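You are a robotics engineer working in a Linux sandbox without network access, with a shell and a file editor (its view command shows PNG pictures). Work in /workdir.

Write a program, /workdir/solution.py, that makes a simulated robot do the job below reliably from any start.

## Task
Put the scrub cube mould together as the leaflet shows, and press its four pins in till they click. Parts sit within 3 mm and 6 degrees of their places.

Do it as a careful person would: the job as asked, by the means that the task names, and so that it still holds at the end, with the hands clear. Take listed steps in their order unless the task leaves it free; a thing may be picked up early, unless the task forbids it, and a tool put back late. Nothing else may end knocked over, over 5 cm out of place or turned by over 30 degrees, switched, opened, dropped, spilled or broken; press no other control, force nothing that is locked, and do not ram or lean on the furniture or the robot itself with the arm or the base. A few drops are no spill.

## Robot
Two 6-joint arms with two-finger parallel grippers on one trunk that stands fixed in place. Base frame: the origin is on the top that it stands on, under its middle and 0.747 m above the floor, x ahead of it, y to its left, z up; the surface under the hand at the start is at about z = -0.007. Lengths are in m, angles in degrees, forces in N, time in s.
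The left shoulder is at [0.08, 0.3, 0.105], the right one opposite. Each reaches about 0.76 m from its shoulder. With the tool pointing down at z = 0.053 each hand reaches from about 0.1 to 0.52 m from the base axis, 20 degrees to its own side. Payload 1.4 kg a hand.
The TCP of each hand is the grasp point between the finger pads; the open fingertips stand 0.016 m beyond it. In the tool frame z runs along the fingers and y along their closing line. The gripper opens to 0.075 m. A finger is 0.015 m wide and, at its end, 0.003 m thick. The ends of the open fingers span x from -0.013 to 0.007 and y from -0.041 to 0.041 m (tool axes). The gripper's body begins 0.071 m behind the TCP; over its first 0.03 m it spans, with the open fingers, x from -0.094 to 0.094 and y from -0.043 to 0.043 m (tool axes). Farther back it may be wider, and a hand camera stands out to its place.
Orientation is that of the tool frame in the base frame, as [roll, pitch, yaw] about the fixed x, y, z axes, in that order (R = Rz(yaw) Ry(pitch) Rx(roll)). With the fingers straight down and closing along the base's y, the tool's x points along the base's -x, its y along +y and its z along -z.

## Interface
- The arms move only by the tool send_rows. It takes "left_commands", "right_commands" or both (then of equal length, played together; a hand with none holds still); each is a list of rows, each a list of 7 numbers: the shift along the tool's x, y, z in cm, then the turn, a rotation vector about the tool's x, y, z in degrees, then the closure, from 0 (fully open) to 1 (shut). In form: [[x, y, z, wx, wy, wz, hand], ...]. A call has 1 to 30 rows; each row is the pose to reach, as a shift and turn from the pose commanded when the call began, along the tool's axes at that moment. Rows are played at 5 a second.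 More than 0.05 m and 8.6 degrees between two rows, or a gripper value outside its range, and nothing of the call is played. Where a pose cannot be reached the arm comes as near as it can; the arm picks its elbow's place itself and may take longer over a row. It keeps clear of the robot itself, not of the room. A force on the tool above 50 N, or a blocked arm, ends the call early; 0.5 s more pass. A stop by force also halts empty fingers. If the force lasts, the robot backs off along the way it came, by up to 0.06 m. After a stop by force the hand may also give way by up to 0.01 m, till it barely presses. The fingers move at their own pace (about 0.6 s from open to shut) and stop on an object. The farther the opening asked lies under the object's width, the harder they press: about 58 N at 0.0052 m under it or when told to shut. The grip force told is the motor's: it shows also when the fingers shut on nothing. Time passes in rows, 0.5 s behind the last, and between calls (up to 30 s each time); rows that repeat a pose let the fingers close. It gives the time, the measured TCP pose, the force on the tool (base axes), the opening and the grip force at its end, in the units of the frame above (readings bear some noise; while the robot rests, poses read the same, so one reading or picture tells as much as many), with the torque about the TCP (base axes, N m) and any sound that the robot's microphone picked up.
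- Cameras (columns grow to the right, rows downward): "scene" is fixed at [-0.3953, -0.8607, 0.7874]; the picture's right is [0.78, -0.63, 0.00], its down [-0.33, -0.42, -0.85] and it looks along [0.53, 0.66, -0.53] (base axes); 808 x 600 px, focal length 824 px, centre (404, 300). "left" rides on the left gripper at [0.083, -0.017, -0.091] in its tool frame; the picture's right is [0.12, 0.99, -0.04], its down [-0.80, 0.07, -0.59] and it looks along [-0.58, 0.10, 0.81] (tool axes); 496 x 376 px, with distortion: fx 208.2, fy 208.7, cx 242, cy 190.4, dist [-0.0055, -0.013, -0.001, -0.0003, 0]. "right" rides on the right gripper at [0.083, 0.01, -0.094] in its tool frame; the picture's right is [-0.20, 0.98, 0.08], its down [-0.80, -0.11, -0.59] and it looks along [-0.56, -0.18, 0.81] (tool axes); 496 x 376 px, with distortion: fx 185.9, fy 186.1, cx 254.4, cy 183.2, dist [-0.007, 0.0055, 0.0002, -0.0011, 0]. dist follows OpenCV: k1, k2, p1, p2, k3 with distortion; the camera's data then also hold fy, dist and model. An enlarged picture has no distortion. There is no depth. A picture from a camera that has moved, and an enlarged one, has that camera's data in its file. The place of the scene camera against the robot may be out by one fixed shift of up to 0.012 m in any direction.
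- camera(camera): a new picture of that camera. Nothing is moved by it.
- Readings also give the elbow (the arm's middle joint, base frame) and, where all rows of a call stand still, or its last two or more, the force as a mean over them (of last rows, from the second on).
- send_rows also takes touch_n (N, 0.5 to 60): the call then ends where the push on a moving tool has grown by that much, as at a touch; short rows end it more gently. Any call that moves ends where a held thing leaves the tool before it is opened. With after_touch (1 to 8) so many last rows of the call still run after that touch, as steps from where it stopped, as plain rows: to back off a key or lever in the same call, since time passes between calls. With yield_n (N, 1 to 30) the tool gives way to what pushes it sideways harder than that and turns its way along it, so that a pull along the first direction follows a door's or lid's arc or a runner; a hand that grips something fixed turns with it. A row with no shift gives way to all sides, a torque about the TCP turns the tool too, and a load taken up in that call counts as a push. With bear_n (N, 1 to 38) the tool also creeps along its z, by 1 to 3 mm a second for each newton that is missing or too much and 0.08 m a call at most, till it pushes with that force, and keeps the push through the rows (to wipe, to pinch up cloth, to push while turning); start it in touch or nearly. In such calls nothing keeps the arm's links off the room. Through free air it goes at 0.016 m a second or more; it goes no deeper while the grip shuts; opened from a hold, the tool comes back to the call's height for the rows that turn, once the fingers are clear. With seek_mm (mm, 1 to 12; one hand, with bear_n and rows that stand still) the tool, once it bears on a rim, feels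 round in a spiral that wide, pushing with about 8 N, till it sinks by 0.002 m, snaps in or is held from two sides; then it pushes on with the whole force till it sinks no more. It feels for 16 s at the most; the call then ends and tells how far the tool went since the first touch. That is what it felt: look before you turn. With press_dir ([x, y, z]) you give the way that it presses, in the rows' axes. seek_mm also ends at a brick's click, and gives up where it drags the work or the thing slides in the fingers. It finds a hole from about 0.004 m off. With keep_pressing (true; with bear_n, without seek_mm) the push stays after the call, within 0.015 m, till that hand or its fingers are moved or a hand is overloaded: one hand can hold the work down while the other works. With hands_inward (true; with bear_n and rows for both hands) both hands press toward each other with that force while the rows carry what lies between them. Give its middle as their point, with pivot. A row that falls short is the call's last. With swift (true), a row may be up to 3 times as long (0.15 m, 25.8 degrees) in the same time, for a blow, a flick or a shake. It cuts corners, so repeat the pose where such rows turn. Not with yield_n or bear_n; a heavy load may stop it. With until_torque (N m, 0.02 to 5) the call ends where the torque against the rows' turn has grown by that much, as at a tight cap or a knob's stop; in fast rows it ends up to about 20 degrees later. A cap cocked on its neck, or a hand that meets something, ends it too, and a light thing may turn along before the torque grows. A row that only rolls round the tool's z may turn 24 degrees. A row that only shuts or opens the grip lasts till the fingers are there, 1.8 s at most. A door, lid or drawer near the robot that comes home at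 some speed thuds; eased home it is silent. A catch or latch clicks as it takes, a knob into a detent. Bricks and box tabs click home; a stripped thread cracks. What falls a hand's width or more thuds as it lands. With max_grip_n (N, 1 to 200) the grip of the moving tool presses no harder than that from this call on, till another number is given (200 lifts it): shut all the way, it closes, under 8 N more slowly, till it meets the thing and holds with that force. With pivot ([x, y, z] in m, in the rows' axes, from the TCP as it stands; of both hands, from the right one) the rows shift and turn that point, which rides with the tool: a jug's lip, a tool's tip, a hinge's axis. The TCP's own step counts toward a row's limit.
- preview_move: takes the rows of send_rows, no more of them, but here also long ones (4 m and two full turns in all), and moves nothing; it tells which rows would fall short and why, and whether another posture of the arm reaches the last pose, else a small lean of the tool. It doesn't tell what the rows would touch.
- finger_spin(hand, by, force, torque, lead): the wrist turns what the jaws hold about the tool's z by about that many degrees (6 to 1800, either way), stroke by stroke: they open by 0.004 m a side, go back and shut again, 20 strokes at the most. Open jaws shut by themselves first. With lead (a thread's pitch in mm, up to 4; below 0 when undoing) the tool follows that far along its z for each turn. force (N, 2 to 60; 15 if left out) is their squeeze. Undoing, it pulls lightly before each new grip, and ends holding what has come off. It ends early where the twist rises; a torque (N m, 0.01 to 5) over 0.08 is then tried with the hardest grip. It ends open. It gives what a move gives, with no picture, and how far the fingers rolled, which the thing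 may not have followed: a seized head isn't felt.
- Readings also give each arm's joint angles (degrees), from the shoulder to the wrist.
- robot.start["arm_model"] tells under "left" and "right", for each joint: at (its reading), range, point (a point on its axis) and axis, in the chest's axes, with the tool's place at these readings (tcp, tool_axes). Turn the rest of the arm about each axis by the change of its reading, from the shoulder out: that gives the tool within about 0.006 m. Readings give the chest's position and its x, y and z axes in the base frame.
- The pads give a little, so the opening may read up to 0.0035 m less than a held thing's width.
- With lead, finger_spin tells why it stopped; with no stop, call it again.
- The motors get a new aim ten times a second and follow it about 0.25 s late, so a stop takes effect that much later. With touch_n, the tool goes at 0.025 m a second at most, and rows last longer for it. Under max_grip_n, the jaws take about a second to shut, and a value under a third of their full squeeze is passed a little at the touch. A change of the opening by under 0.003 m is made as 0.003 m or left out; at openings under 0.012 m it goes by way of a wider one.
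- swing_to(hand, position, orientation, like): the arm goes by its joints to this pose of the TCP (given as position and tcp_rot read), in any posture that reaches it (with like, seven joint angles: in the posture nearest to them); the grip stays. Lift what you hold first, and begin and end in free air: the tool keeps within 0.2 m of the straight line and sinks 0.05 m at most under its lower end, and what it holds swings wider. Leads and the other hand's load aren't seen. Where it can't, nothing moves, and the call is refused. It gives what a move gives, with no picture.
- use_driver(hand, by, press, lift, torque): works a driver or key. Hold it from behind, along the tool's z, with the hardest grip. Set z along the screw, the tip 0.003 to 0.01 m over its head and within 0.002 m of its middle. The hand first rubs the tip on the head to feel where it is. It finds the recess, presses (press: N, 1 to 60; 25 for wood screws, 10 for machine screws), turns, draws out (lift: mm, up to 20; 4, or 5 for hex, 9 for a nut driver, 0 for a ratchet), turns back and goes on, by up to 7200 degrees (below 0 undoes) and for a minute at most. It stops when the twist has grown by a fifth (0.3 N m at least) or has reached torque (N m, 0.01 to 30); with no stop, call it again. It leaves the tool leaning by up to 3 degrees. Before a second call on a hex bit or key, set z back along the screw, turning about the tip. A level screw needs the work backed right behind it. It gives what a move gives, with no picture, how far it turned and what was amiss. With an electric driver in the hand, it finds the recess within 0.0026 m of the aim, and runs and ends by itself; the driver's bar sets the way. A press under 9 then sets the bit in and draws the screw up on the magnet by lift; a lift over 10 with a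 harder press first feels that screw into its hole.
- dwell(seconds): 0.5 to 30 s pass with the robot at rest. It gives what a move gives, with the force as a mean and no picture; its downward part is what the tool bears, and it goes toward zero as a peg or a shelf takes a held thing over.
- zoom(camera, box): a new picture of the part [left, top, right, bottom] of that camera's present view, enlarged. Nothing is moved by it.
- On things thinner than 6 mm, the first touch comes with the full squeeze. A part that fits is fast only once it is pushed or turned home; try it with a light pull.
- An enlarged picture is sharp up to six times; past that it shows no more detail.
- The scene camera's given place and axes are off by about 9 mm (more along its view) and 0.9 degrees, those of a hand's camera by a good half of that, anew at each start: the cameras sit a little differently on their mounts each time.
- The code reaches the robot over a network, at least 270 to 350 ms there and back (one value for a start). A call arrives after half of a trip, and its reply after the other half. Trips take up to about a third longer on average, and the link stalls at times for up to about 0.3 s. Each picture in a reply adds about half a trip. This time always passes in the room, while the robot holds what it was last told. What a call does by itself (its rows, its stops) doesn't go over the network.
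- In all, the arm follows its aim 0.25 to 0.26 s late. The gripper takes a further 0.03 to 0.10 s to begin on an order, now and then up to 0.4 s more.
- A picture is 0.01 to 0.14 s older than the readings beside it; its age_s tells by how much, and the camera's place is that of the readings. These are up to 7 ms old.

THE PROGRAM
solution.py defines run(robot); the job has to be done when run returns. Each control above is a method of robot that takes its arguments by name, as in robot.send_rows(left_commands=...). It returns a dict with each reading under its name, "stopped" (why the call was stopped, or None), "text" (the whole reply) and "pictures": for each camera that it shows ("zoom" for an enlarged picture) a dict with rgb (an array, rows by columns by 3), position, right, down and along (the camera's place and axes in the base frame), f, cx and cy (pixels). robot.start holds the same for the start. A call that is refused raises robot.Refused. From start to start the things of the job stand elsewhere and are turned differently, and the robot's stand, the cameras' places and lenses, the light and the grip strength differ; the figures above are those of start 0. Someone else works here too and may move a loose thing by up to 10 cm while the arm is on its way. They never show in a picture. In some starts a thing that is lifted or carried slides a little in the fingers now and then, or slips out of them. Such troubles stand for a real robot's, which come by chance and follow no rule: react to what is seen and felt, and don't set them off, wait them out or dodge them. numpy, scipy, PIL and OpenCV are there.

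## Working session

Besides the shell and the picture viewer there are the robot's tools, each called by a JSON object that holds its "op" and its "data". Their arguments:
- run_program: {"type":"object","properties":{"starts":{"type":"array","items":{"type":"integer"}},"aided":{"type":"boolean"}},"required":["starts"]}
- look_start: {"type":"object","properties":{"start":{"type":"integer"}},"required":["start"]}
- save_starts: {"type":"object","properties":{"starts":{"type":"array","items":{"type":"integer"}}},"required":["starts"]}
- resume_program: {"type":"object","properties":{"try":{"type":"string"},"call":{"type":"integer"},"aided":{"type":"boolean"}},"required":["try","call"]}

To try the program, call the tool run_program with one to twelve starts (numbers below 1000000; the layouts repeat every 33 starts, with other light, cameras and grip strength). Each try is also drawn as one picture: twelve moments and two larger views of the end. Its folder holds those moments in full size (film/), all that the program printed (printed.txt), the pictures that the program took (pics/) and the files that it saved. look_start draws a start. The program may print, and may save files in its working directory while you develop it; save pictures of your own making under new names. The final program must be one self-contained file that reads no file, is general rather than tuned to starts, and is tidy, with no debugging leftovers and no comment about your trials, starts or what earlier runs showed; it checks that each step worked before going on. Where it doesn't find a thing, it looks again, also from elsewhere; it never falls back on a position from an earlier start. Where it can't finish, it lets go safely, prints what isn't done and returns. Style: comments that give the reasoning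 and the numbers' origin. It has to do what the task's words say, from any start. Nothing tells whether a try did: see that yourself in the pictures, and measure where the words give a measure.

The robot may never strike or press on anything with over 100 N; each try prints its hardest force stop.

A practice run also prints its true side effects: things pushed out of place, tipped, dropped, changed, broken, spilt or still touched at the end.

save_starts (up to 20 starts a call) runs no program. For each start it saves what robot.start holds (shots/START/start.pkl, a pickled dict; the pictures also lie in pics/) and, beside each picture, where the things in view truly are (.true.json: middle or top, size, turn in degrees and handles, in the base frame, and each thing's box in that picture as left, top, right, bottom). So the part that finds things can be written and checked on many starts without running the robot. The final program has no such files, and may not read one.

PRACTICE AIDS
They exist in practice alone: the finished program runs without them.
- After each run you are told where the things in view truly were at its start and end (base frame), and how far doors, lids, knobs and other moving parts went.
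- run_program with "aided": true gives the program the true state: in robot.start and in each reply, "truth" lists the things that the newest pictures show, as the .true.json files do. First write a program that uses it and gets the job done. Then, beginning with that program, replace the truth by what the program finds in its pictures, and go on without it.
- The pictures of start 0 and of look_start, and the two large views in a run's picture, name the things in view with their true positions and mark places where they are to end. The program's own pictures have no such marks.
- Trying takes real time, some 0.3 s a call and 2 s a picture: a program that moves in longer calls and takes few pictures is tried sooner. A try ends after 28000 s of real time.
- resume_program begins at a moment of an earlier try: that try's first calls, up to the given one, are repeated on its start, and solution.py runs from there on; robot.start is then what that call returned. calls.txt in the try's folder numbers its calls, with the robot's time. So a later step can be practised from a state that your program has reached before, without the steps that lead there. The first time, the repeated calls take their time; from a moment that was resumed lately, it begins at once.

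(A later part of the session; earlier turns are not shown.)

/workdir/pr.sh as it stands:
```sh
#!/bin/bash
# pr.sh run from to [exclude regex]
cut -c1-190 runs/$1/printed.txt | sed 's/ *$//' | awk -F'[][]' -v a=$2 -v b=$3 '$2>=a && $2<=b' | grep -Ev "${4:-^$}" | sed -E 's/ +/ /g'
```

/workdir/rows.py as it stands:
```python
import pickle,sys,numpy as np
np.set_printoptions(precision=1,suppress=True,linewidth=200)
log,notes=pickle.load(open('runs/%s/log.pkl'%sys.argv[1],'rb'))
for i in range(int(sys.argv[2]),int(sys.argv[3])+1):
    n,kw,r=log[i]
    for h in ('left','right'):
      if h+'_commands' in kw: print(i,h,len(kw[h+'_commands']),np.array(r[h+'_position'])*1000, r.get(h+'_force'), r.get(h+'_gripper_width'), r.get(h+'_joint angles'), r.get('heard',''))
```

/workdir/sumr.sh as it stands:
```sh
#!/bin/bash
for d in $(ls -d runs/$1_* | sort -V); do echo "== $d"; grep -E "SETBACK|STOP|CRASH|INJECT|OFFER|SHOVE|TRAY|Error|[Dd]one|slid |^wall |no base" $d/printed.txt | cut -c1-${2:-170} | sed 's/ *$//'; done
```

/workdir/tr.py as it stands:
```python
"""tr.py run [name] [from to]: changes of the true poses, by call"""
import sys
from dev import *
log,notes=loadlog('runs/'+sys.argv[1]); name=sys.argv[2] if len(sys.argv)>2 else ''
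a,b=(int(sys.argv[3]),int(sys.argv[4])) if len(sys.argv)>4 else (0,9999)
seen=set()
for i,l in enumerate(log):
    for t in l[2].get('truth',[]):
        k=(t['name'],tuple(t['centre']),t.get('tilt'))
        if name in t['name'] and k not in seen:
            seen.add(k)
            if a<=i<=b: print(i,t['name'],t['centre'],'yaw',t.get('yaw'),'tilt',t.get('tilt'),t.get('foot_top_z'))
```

{"op": "run_program", "data": {"starts": [22,24,30,32,57,63], "aided": true}}

```text
start 22: the program ran to its end; ended at 1102 s after 564 calls; force stops 0; side effects: none; picture: runs/029_start22/film.png
truly, at the start (base frame, m): side wall middle [0.379, 0.235, 0.022], turned -95.0 degrees; side wall middle [0.419, 0.231, 0.022], turned 85.0 degrees; long divider middle [0.299, 0.242, 0.022], turned -95.0 degrees; long divider middle [0.339, 0.238, 0.022], turned -95.0 degrees; end wall middle [0.327, -0.302, 0.017], turned 92.0 degrees; end wall middle [0.372, -0.3, 0.017], turned 92.0 degrees; cross divider middle [0.222, -0.295, 0.017], turned 90.0 degrees; cross divider middle [0.246, -0.306, 0.017], turned 92.0 degrees; cross divider middle [0.286, -0.304, 0.017], turned 92.0 degrees; locking pin middle [0.2, 0.328, 0.004], turned 170.0 degrees; locking pin middle [0.238, 0.282, 0.024], turned -75.0 degrees; locking pin middle [0.252, 0.222, 0.028], turned 113.0 degrees; mould side tray middle [0.336, 0.239, 0.009], turned -95.0 degrees; mould end tray middle [0.29, -0.304, 0.004], turned -88.0 degrees; ribbon reel middle [0.546, -0.476, 0.01], turned -108.0 degrees; card pack middle [0.639, -0.346, 0.011], turned -109.0 degrees
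truly, at the end (base frame, m): side wall middle [0.244, -0.009, 0.024], turned 85.0 degrees; side wall middle [0.361, -0.02, 0.024], turned -95.0 degrees; long divider middle [0.321, -0.016, 0.024], turned -95.0 degrees; long divider middle [0.284, -0.013, 0.024], turned 85.0 degrees; end wall middle [0.309, 0.063, 0.029], turned 175.0 degrees; end wall middle [0.296, -0.091, 0.029], turned -5.0 degrees; cross divider middle [0.299, -0.051, 0.029], turned 175.0 degrees; cross divider middle [0.305, 0.023, 0.029], turned 175.0 degrees; cross divider middle [0.302, -0.014, 0.029], turned 175.0 degrees; locking pin middle [0.391, 0.055, 0.028], turned -24.0 degrees; locking pin middle [0.214, -0.084, 0.028], turned 99.0 degrees; locking pin middle [0.377, -0.099, 0.028], turned 78.0 degrees; locking pin middle [0.227, 0.07, 0.028], turned 171.0 degrees; mould end tray middle [0.29, -0.304, 0.004], turned -88.0 degrees; mould side tray middle [0.336, 0.239, 0.009], turned -95.0 degrees

start 24: the program ran to its end; ended at 2896 s after 1195 calls; force stops 0; side effects: mould pin2 on the floor; picture: runs/029_start24/film.png
truly, at the start (base frame, m): side wall middle [0.346, 0.471, 0.028], turned -90.0 degrees; side wall middle [0.391, 0.471, 0.028], turned 89.0 degrees; long divider middle [0.256, 0.472, 0.028], turned -90.0 degrees; long divider middle [0.301, 0.471, 0.028], turned -90.0 degrees; end wall middle [0.321, -0.085, 0.023], turned 87.0 degrees; end wall middle [0.371, -0.088, 0.023], turned 87.0 degrees; cross divider middle [0.185, -0.079, 0.023], turned 87.0 degrees; cross divider middle [0.21, -0.095, 0.023], turned 81.0 degrees; cross divider middle [0.275, -0.083, 0.023], turned 87.0 degrees; locking pin middle [0.234, 0.487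, 0.014], turned -5.0 degrees; locking pin middle [0.187, 0.5, 0.034], turned -102.0 degrees; locking pin middle [0.131, 0.494, 0.008], turned -33.0 degrees; locking pin middle [0.206, 0.393, 0.035], turned -90.0 degrees; mould side tray middle [0.298, 0.471, 0.014], turned -90.0 degrees; ribbon reel middle [0.552, -0.201, 0.013], turned -42.0 degrees; twine spool middle [0.647, -0.285, 0.044], turned -90.0 degrees
truly, at the end (base frame, m): side wall middle [0.219, 0.216, 0.031], turned 90.0 degrees; side wall middle [0.351, 0.216, 0.031], turned -90.0 degrees; long divider middle [0.264, 0.216, 0.031], turned 90.0 degrees; long divider middle [0.306, 0.216, 0.031], turned 90.0 degrees; end wall middle [0.285, 0.303, 0.037], turned -180.0 degrees; end wall middle [0.285, 0.129, 0.037], turned 180.0 degrees; cross divider middle [0.285, 0.258, 0.037], turned -180.0 degrees; cross divider middle [0.285, 0.216, 0.037], turned 180.0 degrees; cross divider middle [0.285, 0.174, 0.037], turned 180.0 degrees; locking pin middle [0.377, 0.303, 0.035], turned 139.0 degrees; locking pin middle [0.192, 0.129, 0.035], turned 104.0 degrees; locking pin middle [-0.304, 0.531, -0.731], turned 96.0 degrees; locking pin middle [0.193, 0.303, 0.035], turned -57.0 degrees; mould side tray middle [0.294, 0.473, 0.014], turned -91.0 degrees; mould base middle [0.285, 0.216, 0.008], turned -90.0 degrees

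start 30: the program ran to its end; ended at 1074 s after 575 calls; force stops 1, the hardest at 50 N; side effects: none; picture: runs/029_start30/film.png
truly, at the start (base frame, m): side wall middle [0.301, 0.483, 0.018], turned -84.0 degrees; side wall middle [0.343, 0.487, 0.018], turned 96.0 degrees; long divider middle [0.215, 0.474, 0.018], turned -84.0 degrees; long divider middle [0.258, 0.479, 0.018], turned -84.0 degrees; end wall middle [0.346, -0.053, 0.013], turned 97.0 degrees; end wall middle [0.394, -0.047, 0.013], turned 97.0 degrees; cross divider middle [0.218, -0.068, 0.013], turned 97.0 degrees; cross divider middle [0.276, -0.059, 0.013], turned 93.0 degrees; cross divider middle [0.303, -0.058, 0.013], turned 97.0 degrees; locking pin middle [0.143, 0.538, 0.024], turned -48.0 degrees; locking pin middle [0.177, 0.635, -0.001], turned -93.0 degrees; locking pin middle [0.113, 0.471, -0.001], turned 136.0 degrees; locking pin middle [0.175, 0.395, 0.024], turned -84.0 degrees; mould side tray middle [0.255, 0.478, 0.005], turned -84.0 degrees; ribbon reel middle [0.615, -0.162, 0.004], turned -58.0 degrees; mould end tray middle [0.307, -0.057, 0.0], turned -83.0 degrees
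truly, at the end (base frame, m): side wall middle [0.207, 0.217, 0.021], turned 96.0 degrees; side wall middle [0.331, 0.23, 0.021], turned -84.0 degrees; long divider middle [0.249, 0.221, 0.021], turned 96.0 degrees; long divider middle [0.289, 0.225, 0.021], turned 96.0 degrees; end wall middle [0.26, 0.305, 0.026], turned -174.0 degrees; end wall middle [0.278, 0.141, 0.026], turned -174.0 degrees; cross divider middle [0.269, 0.223, 0.026], turned -174.0 degrees; cross divider middle [0.273, 0.183, 0.026], turned -174.0 degrees; cross divider middle [0.265, 0.263, 0.026], turned -174.0 degrees; locking pin middle [0.348, 0.315, 0.025], turned 58.0 degrees; locking pin middle [0.365, 0.15, 0.025], turned -49.0 degrees; locking pin middle [0.191, 0.132, 0.025], turned 134.0 degrees; locking pin middle [0.173, 0.297, 0.025], turned 4.0 degrees; mould side tray middle [0.256, 0.48, 0.005], turned -84.0 degrees; mould base middle [0.269, 0.224, -0.001], turned -84.0 degrees

start 32: the program ran to its end; ended at 1084 s after 566 calls; force stops 0; side effects: none; picture: runs/029_start32/film.png
truly, at the start (base frame, m): side wall middle [0.366, 0.346, 0.024], turned -94.0 degrees; side wall middle [0.406, 0.343, 0.024], turned 86.0 degrees; long divider middle [0.284, 0.352, 0.024], turned -94.0 degrees; long divider middle [0.325, 0.349, 0.024], turned -94.0 degrees; end wall middle [0.312, -0.185, 0.019], turned 85.0 degrees; end wall middle [0.357, -0.189, 0.019], turned 85.0 degrees; cross divider middle [0.188, -0.175, 0.019], turned 85.0 degrees; cross divider middle [0.229, -0.178, 0.019], turned 85.0 degrees; cross divider middle [0.255, -0.174, 0.019], turned 80.0 degrees; locking pin middle [0.318, 0.47, 0.009], turned 54.0 degrees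; locking pin middle [0.249, 0.459, 0.016], turned -112.0 degrees; locking pin middle [0.205, 0.373, 0.01], turned -179.0 degrees; locking pin middle [0.233, 0.285, 0.03], turned -94.0 degrees; mould side tray middle [0.322, 0.349, 0.011], turned -94.0 degrees; ribbon reel middle [0.557, -0.36, 0.012], turned -87.0 degrees; mould end tray middle [0.274, -0.182, 0.006], turned -95.0 degrees
truly, at the end (base frame, m): side wall middle [0.35, 0.092, 0.027], turned 86.0 degrees; side wall middle [0.231, 0.101, 0.027], turned 86.0 degrees; long divider middle [0.31, 0.095, 0.027], turned -94.0 degrees; long divider middle [0.272, 0.098, 0.027], turned 86.0 degrees; end wall middle [0.297, 0.175, 0.032], turned 176.0 degrees; end wall middle [0.285, 0.018, 0.032], turned -4.0 degrees; cross divider middle [0.294, 0.134, 0.032], turned 176.0 degrees; cross divider middle [0.288, 0.059, 0.032], turned -4.0 degrees; cross divider middle [0.291, 0.097, 0.032], turned -4.0 degrees; locking pin middle [0.201, 0.024, 0.03], turned 170.0 degrees; locking pin middle [0.213, 0.181, 0.03], turned -119.0 degrees; locking pin middle [0.38, 0.168, 0.03], turned 114.0 degrees; mould side tray middle [0.322, 0.349, 0.011], turned -94.0 degrees; mould end tray middle [0.274, -0.182, 0.006], turned -95.0 degrees

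start 57: the program ran to its end; ended at 1145 s after 573 calls; force stops 0; side effects: none; picture: runs/029_start57/film.png
truly, at the start (base frame, m): side wall middle [0.346, 0.471, 0.028], turned -90.0 degrees; side wall middle [0.391, 0.471, 0.028], turned 89.0 degrees; long divider middle [0.256, 0.472, 0.028], turned -90.0 degrees; long divider middle [0.301, 0.471, 0.028], turned -90.0 degrees; end wall middle [0.321, -0.085, 0.023], turned 87.0 degrees; end wall middle [0.371, -0.088, 0.023], turned 87.0 degrees; cross divider middle [0.185, -0.079, 0.023], turned 87.0 degrees; cross divider middle [0.21, -0.095, 0.023], turned 81.0 degrees; cross divider middle [0.275, -0.083, 0.023], turned 87.0 degrees; locking pin middle [0.23, 0.487, 0.014], turned 171.0 degrees; locking pin middle [0.187, 0.5, 0.034], turned -102.0 degrees; locking pin middle [0.147, 0.471, 0.008], turned 164.0 degrees; locking pin middle [0.206, 0.393, 0.035], turned -90.0 degrees; mould side tray middle [0.298, 0.471, 0.014], turned -90.0 degrees; ribbon reel middle [0.552, -0.201, 0.013], turned -42.0 degrees; twine spool middle [0.647, -0.285, 0.044], turned -90.0 degrees
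truly, at the end (base frame, m): side wall middle [0.356, 0.217, 0.031], turned 91.0 degrees; side wall middle [0.224, 0.214, 0.031], turned -89.0 degrees; long divider middle [0.269, 0.215, 0.031], turned 91.0 degrees; long divider middle [0.311, 0.216, 0.031], turned 91.0 degrees; end wall middle [0.288, 0.302, 0.037], turned -179.0 degrees; end wall middle [0.292, 0.128, 0.037], turned -179.0 degrees; cross divider middle [0.289, 0.257, 0.037], turned -179.0 degrees; cross divider middle [0.291, 0.173, 0.037], turned -179.0 degrees; cross divider middle [0.29, 0.215, 0.037], turned -179.0 degrees; locking pin middle [0.384, 0.13, 0.035], turned 167.0 degrees; locking pin middle [0.381, 0.304, 0.035], turned -110.0 degrees; locking pin middle [0.2, 0.127, 0.035], turned 104.0 degrees; locking pin middle [0.197, 0.3, 0.035], turned -88.0 degrees; mould side tray middle [0.298, 0.472, 0.014], turned -90.0 degrees; mould base middle [0.29, 0.215, 0.008], turned -89.0 degrees

start 63: the program ran to its end; ended at 1100 s after 580 calls; force stops 0; side effects: none; picture: runs/029_start63/film.png
truly, at the start (base frame, m): side wall middle [0.301, 0.483, 0.018], turned -84.0 degrees; side wall middle [0.343, 0.487, 0.018], turned 96.0 degrees; long divider middle [0.215, 0.474, 0.018], turned -84.0 degrees; long divider middle [0.258, 0.479, 0.018], turned -84.0 degrees; end wall middle [0.346, -0.053, 0.013], turned 97.0 degrees; end wall middle [0.394, -0.047, 0.013], turned 97.0 degrees; cross divider middle [0.218, -0.068, 0.013], turned 97.0 degrees; cross divider middle [0.276, -0.059, 0.013], turned 93.0 degrees; cross divider middle [0.303, -0.058, 0.013], turned 97.0 degrees; locking pin middle [0.143, 0.538, 0.024], turned -48.0 degrees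; locking pin middle [0.184, 0.604, -0.001], turned 86.0 degrees; locking pin middle [0.11, 0.469, -0.001], turned 139.0 degrees; locking pin middle [0.175, 0.395, 0.024], turned -84.0 degrees; mould side tray middle [0.255, 0.478, 0.005], turned -84.0 degrees; ribbon reel middle [0.615, -0.162, 0.004], turned -58.0 degrees; mould end tray middle [0.307, -0.057, 0.0], turned -83.0 degrees
truly, at the end (base frame, m): side wall middle [0.207, 0.217, 0.021], turned 96.0 degrees; side wall middle [0.331, 0.23, 0.021], turned -84.0 degrees; long divider middle [0.289, 0.226, 0.021], turned 96.0 degrees; long divider middle [0.249, 0.222, 0.021], turned 96.0 degrees; end wall middle [0.261, 0.306, 0.026], turned -174.0 degrees; end wall middle [0.277, 0.141, 0.026], turned -174.0 degrees; cross divider middle [0.265, 0.264, 0.026], turned -174.0 degrees; cross divider middle [0.273, 0.184, 0.026], turned -175.0 degrees; cross divider middle [0.269, 0.224, 0.026], turned -174.0 degrees; locking pin middle [0.19, 0.133, 0.025], turned 108.0 degrees; locking pin middle [0.364, 0.15, 0.025], turned 172.0 degrees; locking pin middle [0.348, 0.315, 0.025], turned 99.0 degrees; locking pin middle [0.174, 0.297, 0.025], turned -134.0 degrees; mould side tray middle [0.255, 0.479, 0.005], turned -84.0 degrees; mould base middle [0.269, 0.224, -0.001], turned -84.0 degrees
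```

```bash
cd /workdir && ./sumr.sh 029 130 | head -60; grep -h "restand" runs/029_*/printed.txt; python3 tr.py 029_start24 pin 0 420 | head -30; python3 tr.py 029_start24 "side tray" 0 420; python3 tr.py 029_start57 pin 0 300
```

```text
== runs/029_start22
Done: the mould is together and its four pins are home.
wall 1772 cpu 91 calls 565
== runs/029_start24
[427] STOP None ["left hand out of reach, approached as far as the arm can: row 2 (row 2: the arm would meet the robot's body; sho
[427] SETBACK the left arm was stopped: out of reach
[659] STOP None ['left hand out of reach, approached as far as the arm can: row 19 (row 19: joint 6 at its end (1 is at the should
[661] STOP None ['left hand out of reach, approached as far as the arm can: row 7 (row 7: joint 4, 6 at its end (1 is at the shoul
[674] SETBACK no pin is to be seen
[746] SETBACK no pin is to be seen
[772] TRAY moved [-4.89 -5.04 -0.56  0.08 -0.01 -1.19]
[810] SETBACK no pin is to be seen
[864] SETBACK no pin is to be seen
[908] SETBACK no pin is to be seen
[966] SETBACK no pin is to be seen
[1007] TRAY moved [ 2.2   9.97  0.13 -0.83  0.19  0.14]
[1025] SETBACK no pin is to be seen
[1089] SETBACK no pin is to be seen
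[1142] SETBACK no pin is to be seen
[1194] SETBACK no pin is to be seen
Not done, as no pin is to be seen. Not in place: 1 x pin.
wall 3648 cpu 201 calls 1196
== runs/029_start30
[190] slid [ 2.26 -0.14 -1.42 -0.07  9.26  0.01] 0.70
[192] slid [-9.11 -0.02  4.47  0.01  8.47  0.14] 0.69
[422] STOP stopped in row 2 (left hand): the force on the tool passed its limit at 50 N (the readings are from after the stop); th
[422] SETBACK the left arm was stopped: stopped in row 2 (left hand): the force on the tool passed its limit at 50 N (the readings
Done: the mould is together and its four pins are home.
wall 1942 cpu 130 calls 576
== runs/029_start32
Done: the mould is together and its four pins are home.
wall 1777 cpu 109 calls 567
== runs/029_start57
[471] STOP None ["left hand out of reach, approached as far as the arm can: row 3 (row 3: the arm would meet the robot's body; sho
[471] SETBACK the left arm was stopped: out of reach
Done: the mould is together and its four pins are home.
wall 2074 cpu 137 calls 574
== runs/029_start63
[6] no base
[263] slid [ 0.28  0.26 -3.32  0.01 -0.77  0.32] 0.97
Done: the mould is together and its four pins are home.
wall 2017 cpu 154 calls 581
[25] restand [-2.46 -0.63  6.8 ] [302.62 -13.45  12.87]
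[47] restand [22.96  4.74  2.05] [299.27 -13.95  14.99]
[22] restand [ 6.77 -6.94  2.42] [277.36 216.08  17.95]
[46] restand [-0.82  6.14  3.73] [281.09 218.29  18.12]
[22] restand [ 1.56 12.34 -1.32] [274.83 227.54   6.36]
[43] restand [ 7.87 11.71  1.24] [265.3  234.34  10.19]
[19] restand [5.79 7.13 2.69] [295.69  97.61  15.08]
[40] restand [-6.77  5.3   4.13] [289.65  97.05  14.75]
[23] restand [ 5.61 -6.87  3.31] [277.33 216.51  19.61]
[44] restand [-0.92  6.73  0.83] [280.36 219.1   17.97]
[22] restand [ 1.63 12.32 -0.33] [274.61 227.78   4.58]
[42] restand [ 7.83 12.06 -0.3 ] [264.89 235.17   6.39]
0 locking pin [0.234, 0.487, 0.014] yaw -5.0 tilt 90 [0.001, 0.026]
0 locking pin [0.187, 0.5, 0.034] yaw -102.0 tilt 8 [0.006, 0.062]
0 locking pin [0.131, 0.494, 0.008] yaw -33.0 tilt 90 [-0.004, 0.021]
0 locking pin [0.206, 0.393, 0.035] yaw -90.0 tilt 0 [0.008, 0.062]
60 locking pin [0.187, 0.5, 0.034] yaw -101.0 tilt 9 [0.006, 0.062]
83 locking pin [0.186, 0.5, 0.034] yaw -101.0 tilt 10 [0.005, 0.062]
84 locking pin [0.167, 0.504, 0.013] yaw -120.0 tilt 102 [-0.005, 0.031]
84 locking pin [0.01, 0.526, 0.009] yaw -17.0 tilt 90 [-0.003, 0.02]
85 locking pin [-0.312, 0.527, -0.726] yaw 139.0 tilt 65 [-0.749, -0.704]
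86 locking pin [-0.304, 0.53, -0.731] yaw 103.0 tilt 88 [-0.743, -0.719]
87 locking pin [-0.304, 0.531, -0.731] yaw 96.0 tilt 90 [-0.742, -0.721]
399 locking pin [0.205, 0.392, 0.084] yaw -90.0 tilt 0 [0.057, 0.111]
401 locking pin [0.194, 0.306, 0.095] yaw -58.0 tilt 1 [0.068, 0.122]
404 locking pin [0.19, 0.303, 0.063] yaw -58.0 tilt 0 [0.036, 0.089]
407 locking pin [0.192, 0.303, 0.062] yaw -58.0 tilt 0 [0.035, 0.089]
410 locking pin [0.193, 0.303, 0.043] yaw -58.0 tilt 1 [0.017, 0.07]
0 mould side tray [0.298, 0.471, 0.014] yaw -90.0 tilt 0 [-0.001, 0.029]
0 locking pin [0.23, 0.487, 0.014] yaw 171.0 tilt 90 [0.004, 0.023]
0 locking pin [0.187, 0.5, 0.034] yaw -102.0 tilt 8 [0.006, 0.062]
0 locking pin [0.147, 0.471, 0.008] yaw 164.0 tilt 90 [-0.002, 0.019]
0 locking pin [0.206, 0.393, 0.035] yaw -90.0 tilt 0 [0.008, 0.062]
56 locking pin [0.187, 0.5, 0.034] yaw -101.0 tilt 9 [0.006, 0.062]
82 locking pin [0.186, 0.5, 0.034] yaw -101.0 tilt 10 [0.006, 0.062]
83 locking pin [0.165, 0.531, 0.013] yaw 47.0 tilt 100 [-0.005, 0.03]
83 locking pin [0.121, 0.459, 0.009] yaw -3.0 tilt 90 [-0.004, 0.021]
84 locking pin [0.106, 0.459, 0.009] yaw -3.0 tilt 90 [-0.004, 0.021]
134 locking pin [0.165, 0.531, 0.012] yaw 47.0 tilt 100 [-0.005, 0.03]
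```

```bash
cd /workdir && grep -h "STOP" runs/029_start24/printed.txt runs/029_start57/printed.txt runs/029_start30/printed.txt | cut -c1-420; ./pr.sh 029_start24 424 432 | head; ./pr.sh 029_start57 466 476 | head -12; python3 rows.py 029_start57 468 472;  python3 exp/h2.py 029_start24:427:l 029_start57:471:l; python3 rows.py 029_start24 655 662; ./pr.sh 029_start30 416 424
```

```text
[427] STOP None ["left hand out of reach, approached as far as the arm can: row 2 (row 2: the arm would meet the robot's body; short by 0.004 m and 1.0 degrees)", "left joints allow a turn about the tool's z of: [90.0, 0.0]"]
[659] STOP None ['left hand out of reach, approached as far as the arm can: row 19 (row 19: joint 6 at its end (1 is at the shoulder); short by 0.008 m and 2.0 degrees)', "left joints allow a turn about the tool's z of: [0.0, 0.0]"]
[661] STOP None ['left hand out of reach, approached as far as the arm can: row 7 (row 7: joint 4, 6 at its end (1 is at the shoulder); short by 0.018 m and 7.0 degrees)', "left joints allow a turn about the tool's z of: [0.0, 0.0]"]
[471] STOP None ["left hand out of reach, approached as far as the arm can: row 3 (row 3: the arm would meet the robot's body; short by 0.009 m and 2.0 degrees)", "left joints allow a turn about the tool's z of: [0.0, -60.0]"]
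[422] STOP stopped in row 2 (left hand): the force on the tool passed its limit at 50 N (the readings are from after the stop); the commanded pose is now the measured one ["left joints allow a turn about the tool's z of: [120.0, -120.0]", 'heard: snap', 'stops so far: 1, the hardest at 50 N', 'stopped in row 2 (left hand): the force on the tool passed its limit at 50 N (the readings are from after the stop); the comm
[424] push 8 [ 1.27 -0.09 -10.02] [ 3. -2.8 6. ] None
[425] push 12 [ 0.63 -1.43 -15.31] [ 0.2 -0.7 5. ] snap
[426] push 16 [ 1.15 -1.01 -15.7 ] [ 1.8 -2.3 17.8] None
[427] STOP None ["left hand out of reach, approached as far as the arm can: row 2 (row 2: the arm would meet the robot's body; short by 0.004 m and 1.0 degrees)", "left joints allow a turn a
[427] SETBACK the left arm was stopped: out of reach
[467] held [ 0.21 0.18 0.13 -0.05 0.69 0.14] 0.97
[467] mould [ 0.69 -0.5 0.16 -0.42 -0.15 -0.21] 0.75
[467] steer [ 0.71 0.41 -0.64]
[470] held [ 0.24 0.2 0.12 -0.07 0.42 0.2 ] 0.95
[470] mould [-0.72 1.95 -0.12 0.64 0.39 1.43] 0.84
[470] at [-0.92 -0.34 2.05] [ 1.6 -0.3 6.6]
[471] STOP None ["left hand out of reach, approached as far as the arm can: row 3 (row 3: the arm would meet the robot's body; short by 0.009 m and 2.0 degrees)", "left joints allow a turn a
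[471] SETBACK the left arm was stopped: out of reach
468 left 7 [187.4 126.8  66.6] [1.6, -0.3, 6.6] 0.0175 [85.2, -43.0, 0.0, 158.9, 26.9, 142.3, 45.5] 
471 left 5 [186.4 127.3  62.1] [-0.4, 0.1, 5.3] 0.0175 [84.8, -42.9, 0.0, 159.6, 26.4, 141.5, 46.0] 
029_start24:427:l force [ 2.1 -2.4 17.2] table -0.8486385190012088 joints [  6.5 -22.7 133.4  68.7  88.5 -24.2]
  -8.8 [ -8.9  -8.9 -16.4] [ 8.9  8.9 16.4] tool [ 1.1  1.6 15. ]
  -4.6 [ -4.2  -4.2 -37.4] [ 4.2  4.2 16.4] tool [ 1.5  1.8 12. ]
  10.0 [-79.   -5.2   0. ] [79.   5.2 38. ] tool [-3.3  1.6 15. ]
  15.5 [-103.2   -5.2    0. ] [103.2   5.2  48.5] tool [-5.7  1.8 12. ]
029_start57:471:l force [-0.4  0.1  5.3] table -0.05081325353817681 joints [ 84.9 -43.1 159.2  28.1 140.1  47.8]
  1.2 [-78.8  -5.2   0. ] [78.8  5.2 37.9] tool [-3.3 10.3 15. ]
  4.1 [ -40. -110. -200.] [ 40. 110. -40.] tool [  50.    -9.5 -112. ]
  8.4 [-103.    -5.2    0. ] [103.    5.2  48.4] tool [-3.3 10.3 15. ]
  8.4 [-1000. -1000. -1000.] [1000.  1000.    -0.1] tool [ 83.8 -20.5 -90.3]
655 left 20 [282.  383.  312.2] [-0.3, 1.4, 4.7] 0.0 [-44.6, -32.9, 0.0, 99.7, 76.6, 70.0, 105.5] 
656 left 20 [ 11.4 128.7 262.5] [2.0, 0.6, -1.7] 0.0 [71.4, -47.2, 0.0, 113.4, 83.0, 68.2, 107.8] 
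657 left 14 [-118.7  203.5  154.6] [0.1, -1.2, 1.3] 0.0 [123.0, -30.8, 0.0, 126.8, 75.9, 69.6, 107.8] 
659 left 20 [105.9 137.3 404.9] [-0.5, 0.9, -0.3] 0.0 [43.0, -62.5, 0.0, 109.8, 54.4, 73.5, 106.6] 
661 left 20 [ 49.2 148.9 325. ] [-0.1, 1.2, -2.1] 0.0 [64.1, -51.1, 0.0, 100.3, 87.5, 77.0, 117.3] 
[416] push 4 [ 0.34 0.62 -8.95] [ 2.5 -0.7 4. ] None
[417] push 8 [ 0.16 0.32 -9.35] [ 0.6 -0.5 7.6] None
[418] push 12 [-0.25 -0.12 -9.2 ] [ 2.8 -0.9 12.8] None
[419] push 16 [ 0.29 0.33 -9.74] [ 0.3 -0.6 14.5] None
[420] push 20 [ -0.28 -0.08 -10.16] [ 0.8 -0.2 19.6] None
[421] push 24 [ 0.21 0.15 -10.98] [-1.3 0.9 22.8] None
[422] STOP stopped in row 2 (left hand): the force on the tool passed its limit at 50 N (the readings are from after the stop); the commanded pose is now the measured one ["left joints allow
[422] SETBACK the left arm was stopped: stopped in row 2 (left hand): the force on the tool passed its limit at 50 N (the readings are from after the stop); the commanded pose is now the mea
```

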